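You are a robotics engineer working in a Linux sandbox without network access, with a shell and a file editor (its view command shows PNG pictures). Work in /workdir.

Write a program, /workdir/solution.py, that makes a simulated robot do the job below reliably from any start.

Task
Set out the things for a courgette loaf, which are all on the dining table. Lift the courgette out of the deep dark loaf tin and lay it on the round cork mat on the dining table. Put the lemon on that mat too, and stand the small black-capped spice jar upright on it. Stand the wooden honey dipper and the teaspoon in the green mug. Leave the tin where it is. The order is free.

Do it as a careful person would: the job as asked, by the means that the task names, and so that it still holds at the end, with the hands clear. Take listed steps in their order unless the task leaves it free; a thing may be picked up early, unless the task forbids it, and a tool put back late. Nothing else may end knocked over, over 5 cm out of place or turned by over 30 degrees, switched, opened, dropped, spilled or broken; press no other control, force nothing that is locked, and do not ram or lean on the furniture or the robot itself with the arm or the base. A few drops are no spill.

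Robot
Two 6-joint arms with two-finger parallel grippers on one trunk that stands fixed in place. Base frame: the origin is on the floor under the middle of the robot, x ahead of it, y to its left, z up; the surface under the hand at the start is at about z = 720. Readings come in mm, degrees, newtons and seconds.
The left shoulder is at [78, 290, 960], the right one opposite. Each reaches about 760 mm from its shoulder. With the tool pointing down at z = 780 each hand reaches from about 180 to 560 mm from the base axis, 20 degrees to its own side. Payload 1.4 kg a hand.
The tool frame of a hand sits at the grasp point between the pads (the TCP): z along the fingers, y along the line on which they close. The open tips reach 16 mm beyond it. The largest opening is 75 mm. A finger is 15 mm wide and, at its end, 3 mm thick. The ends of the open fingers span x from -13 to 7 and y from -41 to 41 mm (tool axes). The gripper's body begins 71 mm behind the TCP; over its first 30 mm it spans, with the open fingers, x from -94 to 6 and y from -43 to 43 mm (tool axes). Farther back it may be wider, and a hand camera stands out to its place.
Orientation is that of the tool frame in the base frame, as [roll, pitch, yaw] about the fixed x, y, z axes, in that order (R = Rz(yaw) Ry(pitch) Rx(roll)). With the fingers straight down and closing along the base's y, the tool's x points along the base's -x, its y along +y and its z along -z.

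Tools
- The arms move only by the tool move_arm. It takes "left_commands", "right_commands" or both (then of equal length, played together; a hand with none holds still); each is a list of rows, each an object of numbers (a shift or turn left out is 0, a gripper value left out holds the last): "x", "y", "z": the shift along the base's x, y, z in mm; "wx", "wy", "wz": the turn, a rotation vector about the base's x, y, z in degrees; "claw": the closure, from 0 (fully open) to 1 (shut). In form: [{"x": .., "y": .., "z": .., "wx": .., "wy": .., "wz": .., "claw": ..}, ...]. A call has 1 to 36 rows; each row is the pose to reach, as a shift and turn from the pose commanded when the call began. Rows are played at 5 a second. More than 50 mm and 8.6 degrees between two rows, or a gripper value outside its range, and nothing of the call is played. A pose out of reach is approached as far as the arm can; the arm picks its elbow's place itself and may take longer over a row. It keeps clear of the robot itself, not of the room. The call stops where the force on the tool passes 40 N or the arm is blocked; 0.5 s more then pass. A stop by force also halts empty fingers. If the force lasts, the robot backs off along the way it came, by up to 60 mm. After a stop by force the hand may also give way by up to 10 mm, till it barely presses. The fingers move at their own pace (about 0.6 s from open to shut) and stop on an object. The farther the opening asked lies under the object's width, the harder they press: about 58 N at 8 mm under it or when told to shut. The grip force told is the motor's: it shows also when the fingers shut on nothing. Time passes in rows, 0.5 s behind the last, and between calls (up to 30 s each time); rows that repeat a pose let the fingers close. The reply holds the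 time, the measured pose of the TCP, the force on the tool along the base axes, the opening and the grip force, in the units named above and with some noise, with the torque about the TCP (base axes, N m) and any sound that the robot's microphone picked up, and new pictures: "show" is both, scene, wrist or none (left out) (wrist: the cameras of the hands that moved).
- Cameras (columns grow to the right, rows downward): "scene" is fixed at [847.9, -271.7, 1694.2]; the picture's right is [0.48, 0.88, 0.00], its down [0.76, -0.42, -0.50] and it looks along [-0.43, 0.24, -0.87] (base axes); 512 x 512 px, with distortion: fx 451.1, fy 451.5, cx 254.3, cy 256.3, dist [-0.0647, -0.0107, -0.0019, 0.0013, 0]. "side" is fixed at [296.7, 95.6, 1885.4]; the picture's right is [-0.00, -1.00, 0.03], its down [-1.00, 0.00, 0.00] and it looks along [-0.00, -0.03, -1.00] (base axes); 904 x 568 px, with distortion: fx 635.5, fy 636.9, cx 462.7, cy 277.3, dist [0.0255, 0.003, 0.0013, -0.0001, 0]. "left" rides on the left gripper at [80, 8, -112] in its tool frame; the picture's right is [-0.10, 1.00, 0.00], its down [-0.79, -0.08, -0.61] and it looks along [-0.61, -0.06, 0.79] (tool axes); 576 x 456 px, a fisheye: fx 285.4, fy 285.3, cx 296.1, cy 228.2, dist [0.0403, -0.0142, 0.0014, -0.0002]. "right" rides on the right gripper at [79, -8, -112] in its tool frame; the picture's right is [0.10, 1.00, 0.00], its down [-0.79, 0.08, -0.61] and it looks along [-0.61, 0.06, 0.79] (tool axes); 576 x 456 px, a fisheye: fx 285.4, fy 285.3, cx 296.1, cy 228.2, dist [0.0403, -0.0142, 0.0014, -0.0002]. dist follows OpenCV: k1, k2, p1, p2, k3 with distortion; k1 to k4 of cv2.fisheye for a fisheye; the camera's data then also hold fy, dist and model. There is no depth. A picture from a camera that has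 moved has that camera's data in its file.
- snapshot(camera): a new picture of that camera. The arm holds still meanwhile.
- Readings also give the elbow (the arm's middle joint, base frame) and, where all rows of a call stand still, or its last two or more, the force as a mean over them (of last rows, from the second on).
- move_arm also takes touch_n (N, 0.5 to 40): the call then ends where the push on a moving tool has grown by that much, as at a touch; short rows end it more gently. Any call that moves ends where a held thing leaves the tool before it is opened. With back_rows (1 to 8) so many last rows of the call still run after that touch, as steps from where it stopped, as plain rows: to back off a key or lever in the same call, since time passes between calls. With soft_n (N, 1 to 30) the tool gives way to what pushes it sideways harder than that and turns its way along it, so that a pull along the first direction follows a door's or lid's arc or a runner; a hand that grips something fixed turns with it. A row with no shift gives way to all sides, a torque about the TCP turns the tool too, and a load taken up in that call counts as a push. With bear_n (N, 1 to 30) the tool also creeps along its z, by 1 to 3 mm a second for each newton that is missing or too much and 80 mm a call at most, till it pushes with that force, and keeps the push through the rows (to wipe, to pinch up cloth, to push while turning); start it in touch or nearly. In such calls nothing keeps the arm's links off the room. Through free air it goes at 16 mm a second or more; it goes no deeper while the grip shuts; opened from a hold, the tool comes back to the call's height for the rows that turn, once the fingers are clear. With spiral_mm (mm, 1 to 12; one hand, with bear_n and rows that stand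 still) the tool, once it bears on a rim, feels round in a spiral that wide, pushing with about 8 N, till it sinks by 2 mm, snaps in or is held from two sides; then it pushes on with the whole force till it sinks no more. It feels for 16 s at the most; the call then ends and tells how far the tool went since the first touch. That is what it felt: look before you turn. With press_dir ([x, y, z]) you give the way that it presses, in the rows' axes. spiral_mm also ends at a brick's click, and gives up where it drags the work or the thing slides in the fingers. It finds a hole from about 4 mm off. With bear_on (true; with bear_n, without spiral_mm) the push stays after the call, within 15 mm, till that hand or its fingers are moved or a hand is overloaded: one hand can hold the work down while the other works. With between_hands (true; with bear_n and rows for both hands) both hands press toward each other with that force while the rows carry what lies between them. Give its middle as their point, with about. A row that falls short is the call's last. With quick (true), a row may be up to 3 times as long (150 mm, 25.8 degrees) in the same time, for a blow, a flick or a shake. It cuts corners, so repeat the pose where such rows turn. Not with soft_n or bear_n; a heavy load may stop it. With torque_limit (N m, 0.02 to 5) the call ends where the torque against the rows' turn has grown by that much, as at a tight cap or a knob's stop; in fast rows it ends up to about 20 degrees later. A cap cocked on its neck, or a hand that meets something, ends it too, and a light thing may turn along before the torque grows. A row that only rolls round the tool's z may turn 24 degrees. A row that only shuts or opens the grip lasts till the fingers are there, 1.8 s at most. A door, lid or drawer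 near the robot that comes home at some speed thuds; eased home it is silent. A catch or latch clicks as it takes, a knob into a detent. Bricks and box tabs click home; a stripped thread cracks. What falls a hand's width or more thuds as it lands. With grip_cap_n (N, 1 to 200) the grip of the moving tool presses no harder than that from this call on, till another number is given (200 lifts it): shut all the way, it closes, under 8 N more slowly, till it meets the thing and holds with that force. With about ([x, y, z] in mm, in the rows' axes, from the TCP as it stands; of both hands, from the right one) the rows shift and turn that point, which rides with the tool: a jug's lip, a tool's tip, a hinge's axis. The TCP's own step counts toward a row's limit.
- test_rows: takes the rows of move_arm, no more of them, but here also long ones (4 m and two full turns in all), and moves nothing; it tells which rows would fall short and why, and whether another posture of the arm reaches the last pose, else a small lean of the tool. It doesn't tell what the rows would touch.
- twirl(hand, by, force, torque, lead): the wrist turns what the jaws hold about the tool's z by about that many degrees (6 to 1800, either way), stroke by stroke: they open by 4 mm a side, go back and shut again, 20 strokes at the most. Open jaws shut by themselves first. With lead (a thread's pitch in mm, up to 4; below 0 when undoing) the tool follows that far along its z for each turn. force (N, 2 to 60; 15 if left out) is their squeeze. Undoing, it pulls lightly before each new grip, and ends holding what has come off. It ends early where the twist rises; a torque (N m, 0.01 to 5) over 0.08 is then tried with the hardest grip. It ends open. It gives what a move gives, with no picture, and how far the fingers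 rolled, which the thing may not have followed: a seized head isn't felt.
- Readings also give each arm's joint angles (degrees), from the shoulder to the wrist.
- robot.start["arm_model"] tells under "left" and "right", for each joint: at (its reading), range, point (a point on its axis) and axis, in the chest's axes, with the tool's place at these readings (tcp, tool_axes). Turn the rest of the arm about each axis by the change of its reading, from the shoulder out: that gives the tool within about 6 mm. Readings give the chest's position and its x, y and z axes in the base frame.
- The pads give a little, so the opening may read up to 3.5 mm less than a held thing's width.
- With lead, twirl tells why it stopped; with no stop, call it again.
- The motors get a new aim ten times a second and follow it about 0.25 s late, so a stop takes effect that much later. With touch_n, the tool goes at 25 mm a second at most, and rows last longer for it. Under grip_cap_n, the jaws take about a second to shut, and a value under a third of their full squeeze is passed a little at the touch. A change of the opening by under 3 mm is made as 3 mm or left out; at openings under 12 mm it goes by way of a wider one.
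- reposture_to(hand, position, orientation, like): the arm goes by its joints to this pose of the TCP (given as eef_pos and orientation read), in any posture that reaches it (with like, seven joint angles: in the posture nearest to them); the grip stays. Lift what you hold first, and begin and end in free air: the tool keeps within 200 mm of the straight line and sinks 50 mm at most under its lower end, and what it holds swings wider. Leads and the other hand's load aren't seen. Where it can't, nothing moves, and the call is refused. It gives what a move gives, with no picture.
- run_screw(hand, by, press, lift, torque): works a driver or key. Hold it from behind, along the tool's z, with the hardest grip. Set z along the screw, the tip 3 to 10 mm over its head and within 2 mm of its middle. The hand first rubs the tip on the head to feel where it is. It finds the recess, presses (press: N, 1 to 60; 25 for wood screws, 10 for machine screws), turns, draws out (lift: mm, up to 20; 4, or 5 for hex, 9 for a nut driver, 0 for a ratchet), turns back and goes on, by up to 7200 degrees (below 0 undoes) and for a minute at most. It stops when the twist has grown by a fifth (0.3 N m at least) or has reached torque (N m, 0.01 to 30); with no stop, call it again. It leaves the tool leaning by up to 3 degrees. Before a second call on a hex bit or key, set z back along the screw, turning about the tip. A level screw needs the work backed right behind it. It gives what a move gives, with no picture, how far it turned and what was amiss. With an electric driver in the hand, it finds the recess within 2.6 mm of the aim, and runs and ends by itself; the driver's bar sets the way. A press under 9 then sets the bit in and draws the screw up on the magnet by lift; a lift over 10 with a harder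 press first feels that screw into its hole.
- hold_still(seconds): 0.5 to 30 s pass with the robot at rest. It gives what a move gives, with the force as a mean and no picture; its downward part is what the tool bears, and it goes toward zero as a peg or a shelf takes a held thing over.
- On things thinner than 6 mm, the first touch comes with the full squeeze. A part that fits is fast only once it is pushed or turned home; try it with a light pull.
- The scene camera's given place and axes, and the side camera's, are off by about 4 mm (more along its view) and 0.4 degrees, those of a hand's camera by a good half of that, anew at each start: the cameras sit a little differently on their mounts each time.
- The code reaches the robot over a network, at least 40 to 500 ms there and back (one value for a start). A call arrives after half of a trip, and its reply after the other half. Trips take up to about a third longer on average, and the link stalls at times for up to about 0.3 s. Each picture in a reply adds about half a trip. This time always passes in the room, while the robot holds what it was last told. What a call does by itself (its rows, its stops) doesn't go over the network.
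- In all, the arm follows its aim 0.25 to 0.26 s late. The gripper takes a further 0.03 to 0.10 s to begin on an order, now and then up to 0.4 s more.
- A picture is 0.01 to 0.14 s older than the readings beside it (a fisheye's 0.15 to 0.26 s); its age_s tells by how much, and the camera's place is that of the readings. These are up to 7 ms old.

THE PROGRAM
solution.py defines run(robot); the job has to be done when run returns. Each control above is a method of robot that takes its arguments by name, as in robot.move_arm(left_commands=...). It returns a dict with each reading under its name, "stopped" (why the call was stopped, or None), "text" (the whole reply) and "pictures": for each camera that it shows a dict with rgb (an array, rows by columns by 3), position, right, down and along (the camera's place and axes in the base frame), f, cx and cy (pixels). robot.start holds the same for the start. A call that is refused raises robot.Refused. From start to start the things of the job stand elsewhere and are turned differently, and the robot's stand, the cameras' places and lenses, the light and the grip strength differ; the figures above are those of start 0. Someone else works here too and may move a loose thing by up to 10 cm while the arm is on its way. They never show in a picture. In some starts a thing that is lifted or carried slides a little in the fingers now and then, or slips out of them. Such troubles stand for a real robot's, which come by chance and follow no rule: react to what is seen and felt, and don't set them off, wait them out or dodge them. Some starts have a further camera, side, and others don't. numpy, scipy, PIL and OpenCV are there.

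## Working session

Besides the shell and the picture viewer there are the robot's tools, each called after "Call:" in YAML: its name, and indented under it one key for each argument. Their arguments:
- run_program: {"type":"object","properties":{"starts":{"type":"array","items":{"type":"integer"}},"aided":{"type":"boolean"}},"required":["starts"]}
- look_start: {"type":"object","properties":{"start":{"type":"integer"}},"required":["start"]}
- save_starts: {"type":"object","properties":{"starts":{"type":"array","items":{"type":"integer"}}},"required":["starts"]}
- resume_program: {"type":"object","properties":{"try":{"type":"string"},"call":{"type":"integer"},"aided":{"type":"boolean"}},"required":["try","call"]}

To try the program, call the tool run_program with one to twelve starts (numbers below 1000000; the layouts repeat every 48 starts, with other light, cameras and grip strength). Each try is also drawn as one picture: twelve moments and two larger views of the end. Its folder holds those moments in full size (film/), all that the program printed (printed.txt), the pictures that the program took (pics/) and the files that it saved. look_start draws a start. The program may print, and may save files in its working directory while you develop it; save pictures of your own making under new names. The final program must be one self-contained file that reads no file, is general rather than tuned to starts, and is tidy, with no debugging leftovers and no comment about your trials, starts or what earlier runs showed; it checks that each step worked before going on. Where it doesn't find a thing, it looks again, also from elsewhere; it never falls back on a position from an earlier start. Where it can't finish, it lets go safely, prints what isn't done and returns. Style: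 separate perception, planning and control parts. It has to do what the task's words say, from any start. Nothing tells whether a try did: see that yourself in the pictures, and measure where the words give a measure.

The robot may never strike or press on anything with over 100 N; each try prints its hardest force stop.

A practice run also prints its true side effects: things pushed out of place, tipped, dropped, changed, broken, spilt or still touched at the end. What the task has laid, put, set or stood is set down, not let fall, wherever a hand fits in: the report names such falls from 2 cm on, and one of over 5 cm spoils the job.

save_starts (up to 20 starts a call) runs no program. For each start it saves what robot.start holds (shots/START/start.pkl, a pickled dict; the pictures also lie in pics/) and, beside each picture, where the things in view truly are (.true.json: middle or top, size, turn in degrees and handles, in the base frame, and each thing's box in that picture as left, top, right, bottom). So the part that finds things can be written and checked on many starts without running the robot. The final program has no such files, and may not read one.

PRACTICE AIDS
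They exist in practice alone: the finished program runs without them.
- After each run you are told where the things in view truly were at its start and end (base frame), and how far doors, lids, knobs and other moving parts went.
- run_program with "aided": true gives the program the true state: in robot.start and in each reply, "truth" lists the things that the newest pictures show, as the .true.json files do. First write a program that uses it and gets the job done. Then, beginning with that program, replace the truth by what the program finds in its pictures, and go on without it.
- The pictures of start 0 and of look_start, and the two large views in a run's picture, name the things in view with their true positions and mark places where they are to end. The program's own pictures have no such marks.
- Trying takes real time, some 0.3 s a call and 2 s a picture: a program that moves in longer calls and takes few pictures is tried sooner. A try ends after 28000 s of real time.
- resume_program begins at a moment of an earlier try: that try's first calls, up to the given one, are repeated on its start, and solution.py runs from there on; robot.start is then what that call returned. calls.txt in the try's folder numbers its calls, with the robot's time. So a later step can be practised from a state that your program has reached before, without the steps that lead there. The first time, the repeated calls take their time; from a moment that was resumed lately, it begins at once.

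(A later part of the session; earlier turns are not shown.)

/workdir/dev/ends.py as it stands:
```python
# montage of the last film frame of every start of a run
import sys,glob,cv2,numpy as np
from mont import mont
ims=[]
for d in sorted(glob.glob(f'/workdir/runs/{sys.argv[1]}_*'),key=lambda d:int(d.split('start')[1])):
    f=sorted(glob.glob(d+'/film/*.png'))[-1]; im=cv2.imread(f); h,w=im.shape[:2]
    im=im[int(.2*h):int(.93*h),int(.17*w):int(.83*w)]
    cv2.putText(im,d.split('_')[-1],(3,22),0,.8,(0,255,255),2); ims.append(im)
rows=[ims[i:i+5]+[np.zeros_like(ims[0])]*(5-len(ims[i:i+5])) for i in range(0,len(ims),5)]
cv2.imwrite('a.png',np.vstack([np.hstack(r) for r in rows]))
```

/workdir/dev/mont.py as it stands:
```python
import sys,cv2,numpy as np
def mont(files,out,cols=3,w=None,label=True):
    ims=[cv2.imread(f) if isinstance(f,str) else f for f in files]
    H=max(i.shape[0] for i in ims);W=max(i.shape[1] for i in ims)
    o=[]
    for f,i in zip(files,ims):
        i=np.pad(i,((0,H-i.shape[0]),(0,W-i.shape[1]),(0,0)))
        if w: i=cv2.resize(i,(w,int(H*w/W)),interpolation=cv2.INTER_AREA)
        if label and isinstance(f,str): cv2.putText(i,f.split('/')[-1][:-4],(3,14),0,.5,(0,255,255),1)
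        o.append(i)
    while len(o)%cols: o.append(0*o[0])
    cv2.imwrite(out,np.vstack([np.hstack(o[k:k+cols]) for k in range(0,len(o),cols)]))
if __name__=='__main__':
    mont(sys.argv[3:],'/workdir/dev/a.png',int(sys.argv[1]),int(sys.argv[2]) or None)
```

Call:
run_program:
  starts: [5002,5006,5010,5014,5018,5022,5026,5030,5034,5038,5042,5046]

```text
start 5002: the program ran to its end; ended at 320 s after 158 calls; force stops 0; side effects: none; picture: runs/033_start5002/film.png
truly, at the start (base frame, mm): courgette middle [370.0, 60.0, 747.0], turned -90.0 degrees; round place mat middle [510.0, -280.0, 723.0], turned -90.0 degrees; lemon middle [241.0, -97.0, 748.0], turned -120.0 degrees; jar of cinnamon middle [522.0, -61.0, 762.0], turned 180.0 degrees; honey dipper middle [369.0, 287.0, 732.0], turned 56.0 degrees; stoneware mug middle [604.0, 142.0, 764.0], turned 75.0 degrees; teaspoon middle [212.0, 58.0, 727.0], turned -72.0 degrees; loaf tin middle [370.0, 60.0, 755.0], turned -90.0 degrees
truly, at the end (base frame, mm): courgette middle [512.0, -351.0, 749.0], turned -164.0 degrees; round place mat middle [510.0, -280.0, 723.0], turned -90.0 degrees; lemon middle [438.0, -231.0, 754.0], turned -163.0 degrees; jar of cinnamon middle [558.0, -210.0, 768.0], turned 167.0 degrees; honey dipper middle [600.0, 136.0, 786.0], turned -122.0 degrees; stoneware mug middle [604.0, 142.0, 764.0], turned 75.0 degrees; teaspoon middle [609.0, 133.0, 788.0], turned -96.0 degrees

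start 5006: the program ran to its end; ended at 313 s after 164 calls; force stops 0; side effects: none; picture: runs/033_start5006/film.png
truly, at the start (base frame, mm): courgette middle [420.0, 110.0, 747.0], turned -90.0 degrees; round place mat middle [560.0, -230.0, 723.0], turned -90.0 degrees; lemon middle [319.0, -152.0, 748.0], turned -42.0 degrees; jar of cinnamon middle [584.0, 5.0, 762.0], turned -102.0 degrees; honey dipper middle [506.0, 355.0, 732.0], turned 120.0 degrees; stoneware mug middle [616.0, 213.0, 764.0], turned 12.0 degrees; teaspoon middle [309.0, 114.0, 727.0], turned 90.0 degrees; loaf tin middle [420.0, 110.0, 755.0], turned -90.0 degrees
truly, at the end (base frame, mm): courgette middle [560.0, -301.0, 749.0], turned -165.0 degrees; round place mat middle [560.0, -230.0, 723.0], turned -90.0 degrees; lemon middle [488.0, -180.0, 754.0], turned -91.0 degrees; jar of cinnamon middle [612.0, -157.0, 768.0], turned -112.0 degrees; honey dipper middle [604.0, 198.0, 786.0], turned 158.0 degrees; stoneware mug middle [616.0, 213.0, 764.0], turned 12.0 degrees; teaspoon middle [624.0, 202.0, 792.0], turned 135.0 degrees

start 5010: the program ran to its end; ended at 379 s after 202 calls; force stops 0; side effects: none; picture: runs/033_start5010/film.png
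truly, at the start (base frame, mm): courgette middle [370.0, 110.0, 747.0], turned -90.0 degrees; round place mat middle [510.0, -230.0, 723.0], turned -90.0 degrees; lemon middle [203.0, -34.0, 748.0], turned 62.0 degrees; jar of cinnamon middle [494.0, 22.0, 762.0], turned 116.0 degrees; honey dipper middle [528.0, 281.0, 732.0], turned -48.0 degrees; stoneware mug middle [672.0, 160.0, 764.0], turned 17.0 degrees; teaspoon middle [256.0, 121.0, 727.0], turned -97.0 degrees; loaf tin middle [370.0, 110.0, 755.0], turned -90.0 degrees
truly, at the end (base frame, mm): courgette middle [507.0, -302.0, 749.0], turned -165.0 degrees; round place mat middle [510.0, -230.0, 723.0], turned -90.0 degrees; lemon middle [436.0, -180.0, 754.0], turned 10.0 degrees; jar of cinnamon middle [555.0, -159.0, 768.0], turned 78.0 degrees; honey dipper middle [674.0, 157.0, 788.0], turned -179.0 degrees; stoneware mug middle [672.0, 160.0, 764.0], turned 17.0 degrees; teaspoon middle [676.0, 144.0, 791.0], turned -166.0 degrees
spoon: it has moved too far in the fingers

start 5014: the program ran to its end; ended at 328 s after 165 calls; force stops 0; side effects: none; picture: runs/033_start5014/film.png
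truly, at the start (base frame, mm): courgette middle [420.0, 110.0, 747.0], turned -90.0 degrees; round place mat middle [560.0, -230.0, 723.0], turned -90.0 degrees; lemon middle [318.0, -186.0, 748.0], turned 10.0 degrees; jar of cinnamon middle [629.0, 63.0, 762.0], turned 172.0 degrees; honey dipper middle [545.0, 346.0, 732.0], turned 43.0 degrees; stoneware mug middle [588.0, 189.0, 764.0], turned -112.0 degrees; teaspoon middle [311.0, 195.0, 727.0], turned -89.0 degrees; loaf tin middle [420.0, 110.0, 755.0], turned -90.0 degrees
truly, at the end (base frame, mm): courgette middle [564.0, -300.0, 749.0], turned -165.0 degrees; round place mat middle [560.0, -230.0, 723.0], turned -90.0 degrees; lemon middle [482.0, -182.0, 754.0], turned 2.0 degrees; jar of cinnamon middle [614.0, -156.0, 768.0], turned 171.0 degrees; honey dipper middle [599.0, 194.0, 786.0], turned 71.0 degrees; stoneware mug middle [588.0, 189.0, 764.0], turned -112.0 degrees; teaspoon middle [607.0, 208.0, 784.0], turned -162.0 degrees
spoon: it slipped from the fingers
spoon: a move was stopped: stopped in row 9 (left hand): the held thing left the tool; the commanded pose is now the measured one

start 5018: the program ran to its end; ended at 531 s after 262 calls; force stops 0; side effects: none; picture: runs/033_start5018/film.png
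truly, at the start (base frame, mm): courgette middle [320.0, 160.0, 747.0], turned -90.0 degrees; round place mat middle [460.0, -180.0, 723.0], turned -90.0 degrees; lemon middle [201.0, 33.0, 748.0], turned -98.0 degrees; jar of cinnamon middle [507.0, 78.0, 762.0], turned -11.0 degrees; honey dipper middle [287.0, 361.0, 732.0], turned -16.0 degrees; stoneware mug middle [465.0, 289.0, 764.0], turned -96.0 degrees; teaspoon middle [220.0, 203.0, 727.0], turned -85.0 degrees; loaf tin middle [320.0, 160.0, 755.0], turned -90.0 degrees
truly, at the end (base frame, mm): courgette middle [460.0, -252.0, 749.0], turned 179.0 degrees; round place mat middle [460.0, -180.0, 723.0], turned -90.0 degrees; lemon middle [375.0, -112.0, 754.0], turned -106.0 degrees; jar of cinnamon middle [508.0, -106.0, 768.0], turned -3.0 degrees; honey dipper middle [486.0, 310.0, 784.0], turned 147.0 degrees; stoneware mug middle [465.0, 289.0, 764.0], turned -96.0 degrees; teaspoon middle [472.0, 322.0, 785.0], turned -121.0 degrees
spoon: there is no room for the hand

start 5022: the program ran to its end; ended at 344 s after 182 calls; force stops 0; side effects: none; picture: runs/033_start5022/film.png
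truly, at the start (base frame, mm): courgette middle [470.0, 110.0, 747.0], turned -90.0 degrees; round place mat middle [610.0, -230.0, 723.0], turned -90.0 degrees; lemon middle [358.0, -187.0, 748.0], turned 32.0 degrees; jar of cinnamon middle [581.0, 26.0, 762.0], turned -100.0 degrees; honey dipper middle [638.0, 260.0, 732.0], turned 136.0 degrees; stoneware mug middle [630.0, 131.0, 764.0], turned -90.0 degrees; teaspoon middle [310.0, 36.0, 727.0], turned -93.0 degrees; loaf tin middle [470.0, 110.0, 755.0], turned -90.0 degrees
truly, at the end (base frame, mm): courgette middle [612.0, -277.0, 749.0], turned -134.0 degrees; round place mat middle [610.0, -230.0, 723.0], turned -90.0 degrees; lemon middle [538.0, -185.0, 754.0], turned 111.0 degrees; jar of cinnamon middle [638.0, -132.0, 768.0], turned -96.0 degrees; honey dipper middle [631.0, 131.0, 784.0], turned 57.0 degrees; stoneware mug middle [630.0, 131.0, 764.0], turned -90.0 degrees; teaspoon middle [648.0, 148.0, 784.0], turned 133.0 degrees
spoon: a move was stopped: stopped in row 8 (left hand): the held thing left the tool; the commanded pose is now the measured one

start 5026: the program ran to its end; ended at 279 s after 152 calls; force stops 0; side effects: none; picture: runs/033_start5026/film.png
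truly, at the start (base frame, mm): courgette middle [370.0, 160.0, 747.0], turned -90.0 degrees; round place mat middle [510.0, -180.0, 723.0], turned -90.0 degrees; lemon middle [271.0, -61.0, 748.0], turned 101.0 degrees; jar of cinnamon middle [621.0, 61.0, 762.0], turned 164.0 degrees; honey dipper middle [524.0, 336.0, 732.0], turned -106.0 degrees; stoneware mug middle [641.0, 249.0, 764.0], turned 99.0 degrees; teaspoon middle [254.0, 189.0, 727.0], turned 71.0 degrees; loaf tin middle [370.0, 160.0, 755.0], turned -90.0 degrees
truly, at the end (base frame, mm): courgette middle [513.0, -250.0, 749.0], turned -165.0 degrees; round place mat middle [510.0, -180.0, 723.0], turned -90.0 degrees; lemon middle [437.0, -133.0, 754.0], turned 78.0 degrees; jar of cinnamon middle [560.0, -110.0, 768.0], turned 131.0 degrees; honey dipper middle [652.0, 238.0, 786.0], turned -172.0 degrees; stoneware mug middle [641.0, 249.0, 764.0], turned 99.0 degrees; teaspoon middle [661.0, 234.0, 791.0], turned -128.0 degrees

start 5030: the program ran to its end; ended at 271 s after 164 calls; force stops 0; side effects: none; picture: runs/033_start5030/film.png
truly, at the start (base frame, mm): courgette middle [370.0, 60.0, 747.0], turned -90.0 degrees; round place mat middle [510.0, -280.0, 723.0], turned -90.0 degrees; lemon middle [238.0, -74.0, 748.0], turned 89.0 degrees; jar of cinnamon middle [553.0, -29.0, 762.0], turned -131.0 degrees; honey dipper middle [430.0, 306.0, 732.0], turned -79.0 degrees; stoneware mug middle [654.0, 119.0, 764.0], turned 115.0 degrees; teaspoon middle [249.0, 59.0, 727.0], turned -69.0 degrees; loaf tin middle [370.0, 60.0, 755.0], turned -90.0 degrees
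truly, at the end (base frame, mm): courgette middle [509.0, -350.0, 749.0], turned 180.0 degrees; round place mat middle [510.0, -280.0, 723.0], turned -90.0 degrees; lemon middle [434.0, -232.0, 754.0], turned 47.0 degrees; jar of cinnamon middle [562.0, -206.0, 768.0], turned -149.0 degrees; honey dipper middle [678.0, 93.0, 785.0], turned 107.0 degrees; stoneware mug middle [654.0, 119.0, 764.0], turned 115.0 degrees; teaspoon middle [650.0, 79.0, 791.0], turned 52.0 degrees

start 5034: the program ran to its end; ended at 287 s after 157 calls; force stops 0; side effects: none; picture: runs/033_start5034/film.png
truly, at the start (base frame, mm): courgette middle [370.0, 60.0, 747.0], turned -90.0 degrees; round place mat middle [510.0, -280.0, 723.0], turned -90.0 degrees; lemon middle [261.0, -163.0, 748.0], turned 34.0 degrees; jar of cinnamon middle [548.0, 14.0, 762.0], turned 168.0 degrees; honey dipper middle [368.0, 215.0, 732.0], turned -180.0 degrees; stoneware mug middle [583.0, 177.0, 764.0], turned -9.0 degrees; teaspoon middle [246.0, 31.0, 727.0], turned 86.0 degrees; loaf tin middle [370.0, 60.0, 755.0], turned -90.0 degrees
truly, at the end (base frame, mm): courgette middle [506.0, -351.0, 749.0], turned -179.0 degrees; round place mat middle [510.0, -280.0, 723.0], turned -90.0 degrees; lemon middle [435.0, -232.0, 754.0], turned -14.0 degrees; jar of cinnamon middle [561.0, -206.0, 768.0], turned 171.0 degrees; honey dipper middle [573.0, 165.0, 788.0], turned 153.0 degrees; stoneware mug middle [583.0, 177.0, 764.0], turned -9.0 degrees; teaspoon middle [583.0, 170.0, 793.0], turned 108.0 degrees

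start 5038: the program ran to its end; ended at 321 s after 159 calls; force stops 0; side effects: none; picture: runs/033_start5038/film.png
truly, at the start (base frame, mm): courgette middle [370.0, 160.0, 747.0], turned -90.0 degrees; round place mat middle [510.0, -180.0, 723.0], turned -90.0 degrees; lemon middle [269.0, -82.0, 748.0], turned -20.0 degrees; jar of cinnamon middle [589.0, 43.0, 762.0], turned 39.0 degrees; honey dipper middle [364.0, 366.0, 732.0], turned -116.0 degrees; stoneware mug middle [524.0, 285.0, 764.0], turned -8.0 degrees; teaspoon middle [220.0, 121.0, 727.0], turned 98.0 degrees; loaf tin middle [370.0, 160.0, 755.0], turned -90.0 degrees
truly, at the end (base frame, mm): courgette middle [515.0, -251.0, 749.0], turned -165.0 degrees; round place mat middle [510.0, -180.0, 723.0], turned -90.0 degrees; lemon middle [437.0, -127.0, 754.0], turned -60.0 degrees; jar of cinnamon middle [564.0, -106.0, 768.0], turned 20.0 degrees; honey dipper middle [517.0, 280.0, 784.0], turned 119.0 degrees; stoneware mug middle [524.0, 285.0, 764.0], turned -8.0 degrees; teaspoon middle [514.0, 300.0, 785.0], turned -129.0 degrees

start 5042: the program ran to its end; ended at 267 s after 158 calls; force stops 0; side effects: none; picture: runs/033_start5042/film.png
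truly, at the start (base frame, mm): courgette middle [370.0, 60.0, 747.0], turned -90.0 degrees; round place mat middle [510.0, -280.0, 723.0], turned -90.0 degrees; lemon middle [238.0, 22.0, 748.0], turned -178.0 degrees; jar of cinnamon middle [593.0, -45.0, 762.0], turned 170.0 degrees; honey dipper middle [509.0, 370.0, 732.0], turned -91.0 degrees; stoneware mug middle [612.0, 194.0, 764.0], turned 7.0 degrees; teaspoon middle [265.0, 155.0, 727.0], turned 89.0 degrees; loaf tin middle [370.0, 60.0, 755.0], turned -90.0 degrees
truly, at the end (base frame, mm): courgette middle [508.0, -353.0, 749.0], turned -179.0 degrees; round place mat middle [510.0, -280.0, 723.0], turned -90.0 degrees; lemon middle [437.0, -236.0, 754.0], turned 122.0 degrees; jar of cinnamon middle [560.0, -207.0, 768.0], turned 144.0 degrees; honey dipper middle [593.0, 174.0, 787.0], turned 148.0 degrees; stoneware mug middle [612.0, 194.0, 764.0], turned 7.0 degrees; teaspoon middle [607.0, 188.0, 783.0], turned 131.0 degrees

start 5046: the program ran to its end; ended at 375 s after 186 calls; force stops 0; side effects: none; picture: runs/033_start5046/film.png
truly, at the start (base frame, mm): courgette middle [320.0, 160.0, 747.0], turned -90.0 degrees; round place mat middle [460.0, -180.0, 723.0], turned -90.0 degrees; lemon middle [207.0, -127.0, 748.0], turned 0.0 degrees; jar of cinnamon middle [528.0, 46.0, 762.0], turned 107.0 degrees; honey dipper middle [400.0, 341.0, 732.0], turned 170.0 degrees; stoneware mug middle [541.0, 193.0, 764.0], turned -87.0 degrees; teaspoon middle [178.0, 180.0, 727.0], turned -101.0 degrees; loaf tin middle [320.0, 160.0, 755.0], turned -90.0 degrees; orange middle [650.0, 100.0, 755.0], turned -90.0 degrees
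truly, at the end (base frame, mm): courgette middle [459.0, -251.0, 749.0], turned -180.0 degrees; round place mat middle [460.0, -180.0, 723.0], turned -90.0 degrees; lemon middle [384.0, -127.0, 754.0], turned -71.0 degrees; jar of cinnamon middle [511.0, -107.0, 768.0], turned 93.0 degrees; honey dipper middle [550.0, 202.0, 787.0], turned 102.0 degrees; stoneware mug middle [541.0, 193.0, 764.0], turned -87.0 degrees; teaspoon middle [538.0, 189.0, 788.0], turned 123.0 degrees
jar: it slipped from the fingers
spoon: it has moved too far in the fingers
```

```bash
cd /workdir/dev; cmp ../solution.py final_033.py && echo same; python3 ends.py 033; ls ../runs/033_start5002 ../runs/033_start5002/film; cat ../runs/033_*/printed.txt | sort | uniq -c | cut -c1-160
```

```text
same
../runs/033_start5002:
calls.txt
film
film.png
pics
printed.txt
solution.py

../runs/033_start5002/film:
00_0s.png
01_23s.png
02_65s.png
03_78s.png
04_100s.png
05_121s.png
06_141s.png
07_168s.png
08_202s.png
09_243s.png
10_291s.png
11_320s.png
      1 jar: it slipped from the fingers
      1 spoon: a move was stopped: stopped in row 8 (left hand): the held thing left the tool; the commanded pose is now the measured one
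      1 spoon: a move was stopped: stopped in row 9 (left hand): the held thing left the tool; the commanded pose is now the measured one
      2 spoon: it has moved too far in the fingers
      1 spoon: it slipped from the fingers
      1 spoon: there is no room for the hand
```

View /workdir/dev/a.png

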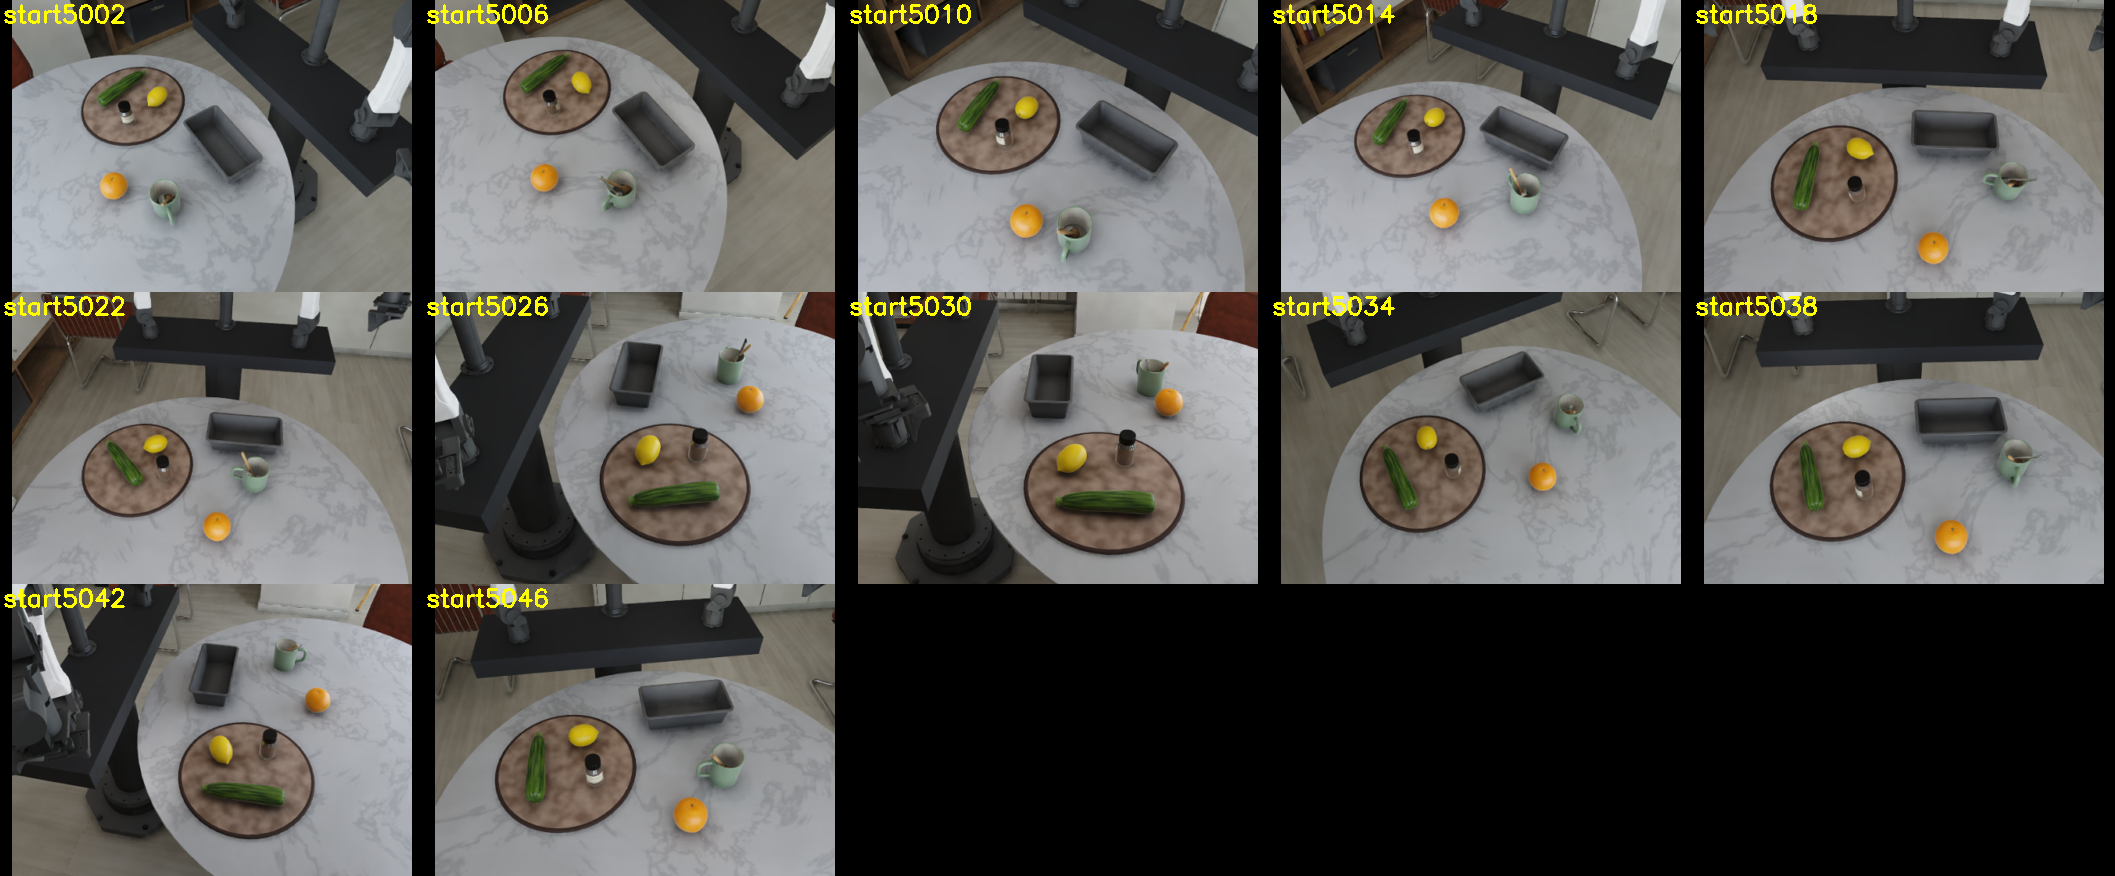

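```bash
cd /workdir; python3 - <<'E'
import numpy as np
# start: mat, courgette, lemon, jar, mug (x, y, turn), dipper, spoon, as reported at the end of each try
D={5002:((510,-280),(512,-351),(438,-231),(558,-210),(604,142,75),(600,136,786),(609,133,788)),
5006:((560,-230),(560,-301),(488,-180),(612,-157),(616,213,12),(604,198,786),(624,202,792)),
5010:((510,-230),(507,-302),(436,-180),(555,-159),(672,160,17),(674,157,788),(676,144,791)),
5014:((560,-230),(564,-300),(482,-182),(614,-156),(588,189,-112),(599,194,786),(607,208,784)),
5018:((460,-180),(460,-252),(375,-112),(508,-106),(465,289,-96),(486,310,784),(472,322,785)),
5022:((610,-230),(612,-277),(538,-185),(638,-132),(630,131,-90),(631,131,784),(648,148,784)),
5026:((510,-180),(513,-250),(437,-133),(560,-110),(641,249,99),(652,238,786),(661,234,791)),
5030:((510,-280),(509,-350),(434,-232),(562,-206),(654,119,115),(678,93,785),(650,79,791)),
5034:((510,-280),(506,-351),(435,-232),(561,-206),(583,177,-9),(573,165,788),(583,170,793)),
5038:((510,-180),(515,-251),(437,-127),(564,-106),(524,285,-8),(517,280,784),(514,300,785)),
5042:((510,-280),(508,-353),(437,-236),(560,-207),(612,194,7),(593,174,787),(607,188,783)),
5046:((460,-180),(459,-251),(384,-127),(511,-107),(541,193,-87),(550,202,787),(538,189,788))}
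for s,(m,c,l,j,g,d,p) in D.items():
    cup=np.array(g[:2])-19.5*np.array([np.cos(np.radians(g[2])),np.sin(np.radians(g[2]))])
    print(s,'from mat middle (radius 180):',[round(np.hypot(*np.subtract(t,m))) for t in (c,l,j)],'from mug axis (inner radius 34):',[round(np.hypot(*(t[:2]-cup))) for t in (d,p)],'z',d[2],p[2])
E
for s in 5014 5022; do echo $s; tail -32 runs/033_start$s/calls.txt | cut -c1-110; done
```

```text
5002 from mat middle (radius 180): [71, 87, 85] from mug axis (inner radius 34): [13, 14] z 786 788
5006 from mat middle (radius 180): [71, 88, 90] from mug axis (inner radius 34): [13, 28] z 786 792
5010 from mat middle (radius 180): [72, 89, 84] from mug axis (inner radius 34): [21, 25] z 788 791
5014 from mat middle (radius 180): [70, 92, 92] from mug axis (inner radius 34): [14, 12] z 786 784
5018 from mat middle (radius 180): [72, 109, 88] from mug axis (inner radius 34): [19, 14] z 784 785
5022 from mat middle (radius 180): [47, 85, 102] from mug axis (inner radius 34): [20, 18] z 784 784
5026 from mat middle (radius 180): [70, 87, 86] from mug axis (inner radius 34): [11, 17] z 786 791
5030 from mat middle (radius 180): [70, 90, 90] from mug axis (inner radius 34): [18, 25] z 785 791
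5034 from mat middle (radius 180): [71, 89, 90] from mug axis (inner radius 34): [18, 22] z 788 793
5038 from mat middle (radius 180): [71, 90, 92] from mug axis (inner radius 34): [15, 15] z 784 785
5042 from mat middle (radius 180): [73, 85, 88] from mug axis (inner radius 34): [18, 15] z 787 783
5046 from mat middle (radius 180): [71, 93, 89] from mug axis (inner radius 34): [14, 24] z 787 788
5014
134 264.4 s move_arm
135 266.4 s move_arm
136 266.8 s snapshot
137 267.6 s snapshot
138 272.9 s move_arm
139 273.2 s snapshot
140 276.1 s move_arm
141 277.6 s move_arm
142 277.9 s snapshot
143 280.7 s move_arm
144 281.0 s snapshot
145 283.5 s move_arm
146 289.3 s move_arm
147 291.9 s move_arm
148 292.2 s snapshot
149 293.0 s snapshot
150 300.5 s move_arm
151 300.9 s snapshot
152 301.6 s snapshot
153 304.1 s move_arm
154 305.6 s move_arm
155 308.3 s move_arm
156 308.6 s snapshot
157 309.3 s snapshot
158 313.1 s move_arm
159 314.6 s move_arm
160 317.4 s move_arm
161 321.9 s move_arm
162 322.2 s snapshot
163 323.1 s snapshot
164 327.7 s move_arm
165 328.0 s snapshot
5022
151 282.5 s snapshot
152 288.6 s move_arm
153 288.9 s snapshot
154 291.3 s move_arm
155 292.6 s move_arm
156 292.9 s snapshot
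157 295.5 s move_arm
158 296.8 s move_arm
159 297.1 s snapshot
160 299.4 s move_arm
161 305.0 s move_arm
162 307.1 s move_arm
163 308.7 s move_arm
164 308.9 s snapshot
165 309.4 s snapshot
166 316.2 s move_arm
167 316.4 s snapshot
168 317.0 s snapshot
169 319.2 s move_arm
170 320.6 s move_arm
171 323.1 s move_arm
172 323.4 s snapshot
173 323.9 s snapshot
174 327.4 s move_arm
175 328.8 s move_arm
176 331.5 s move_arm
177 335.3 s move_arm
178 335.6 s snapshot
179 336.3 s snapshot
180 342.3 s move_arm
181 343.4 s move_arm
182 343.7 s snapshot
```

View /workdir/runs/033_start5014/film.png

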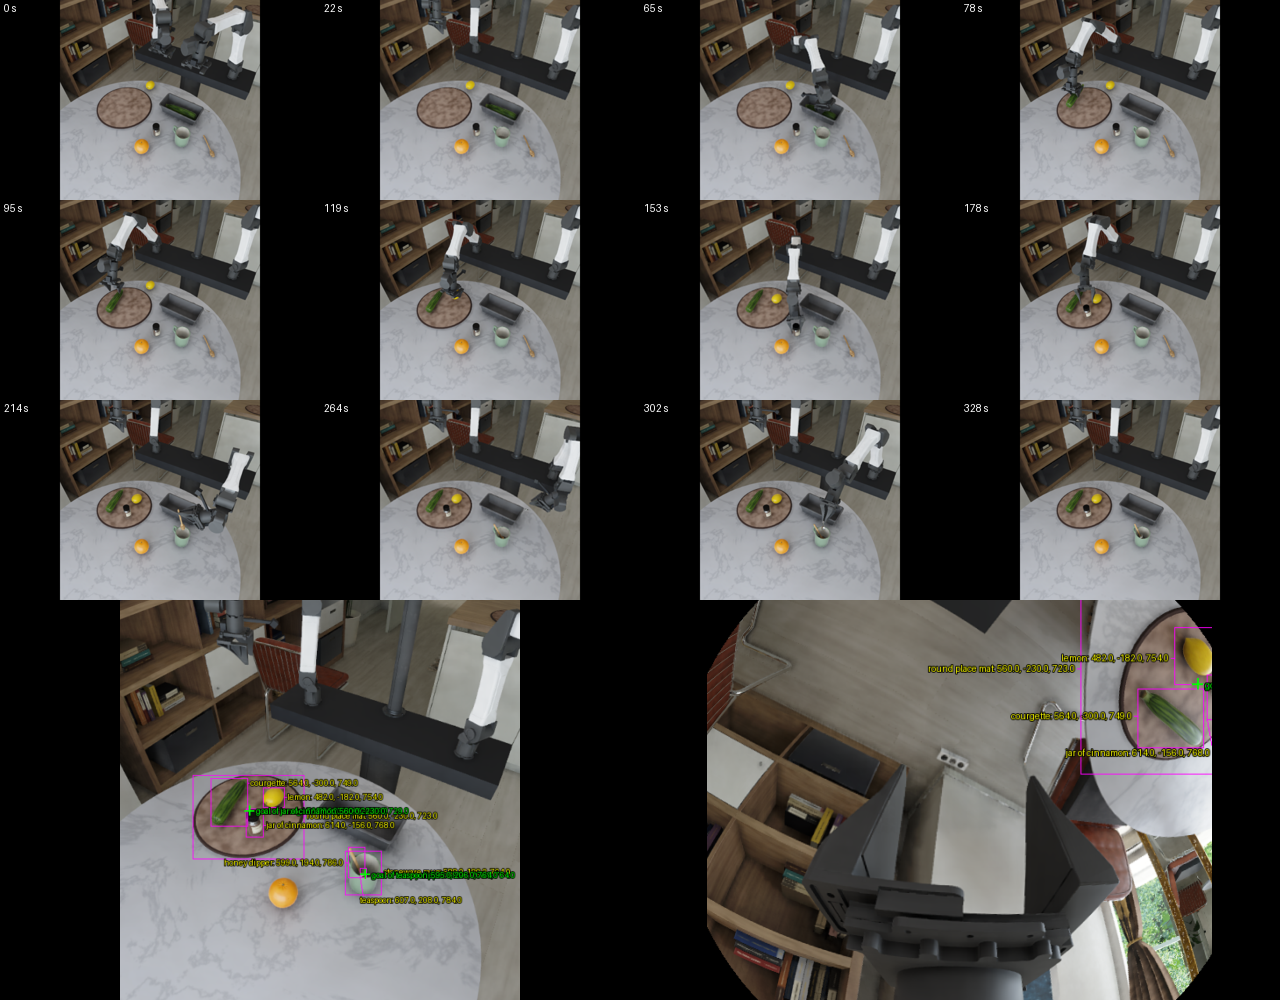

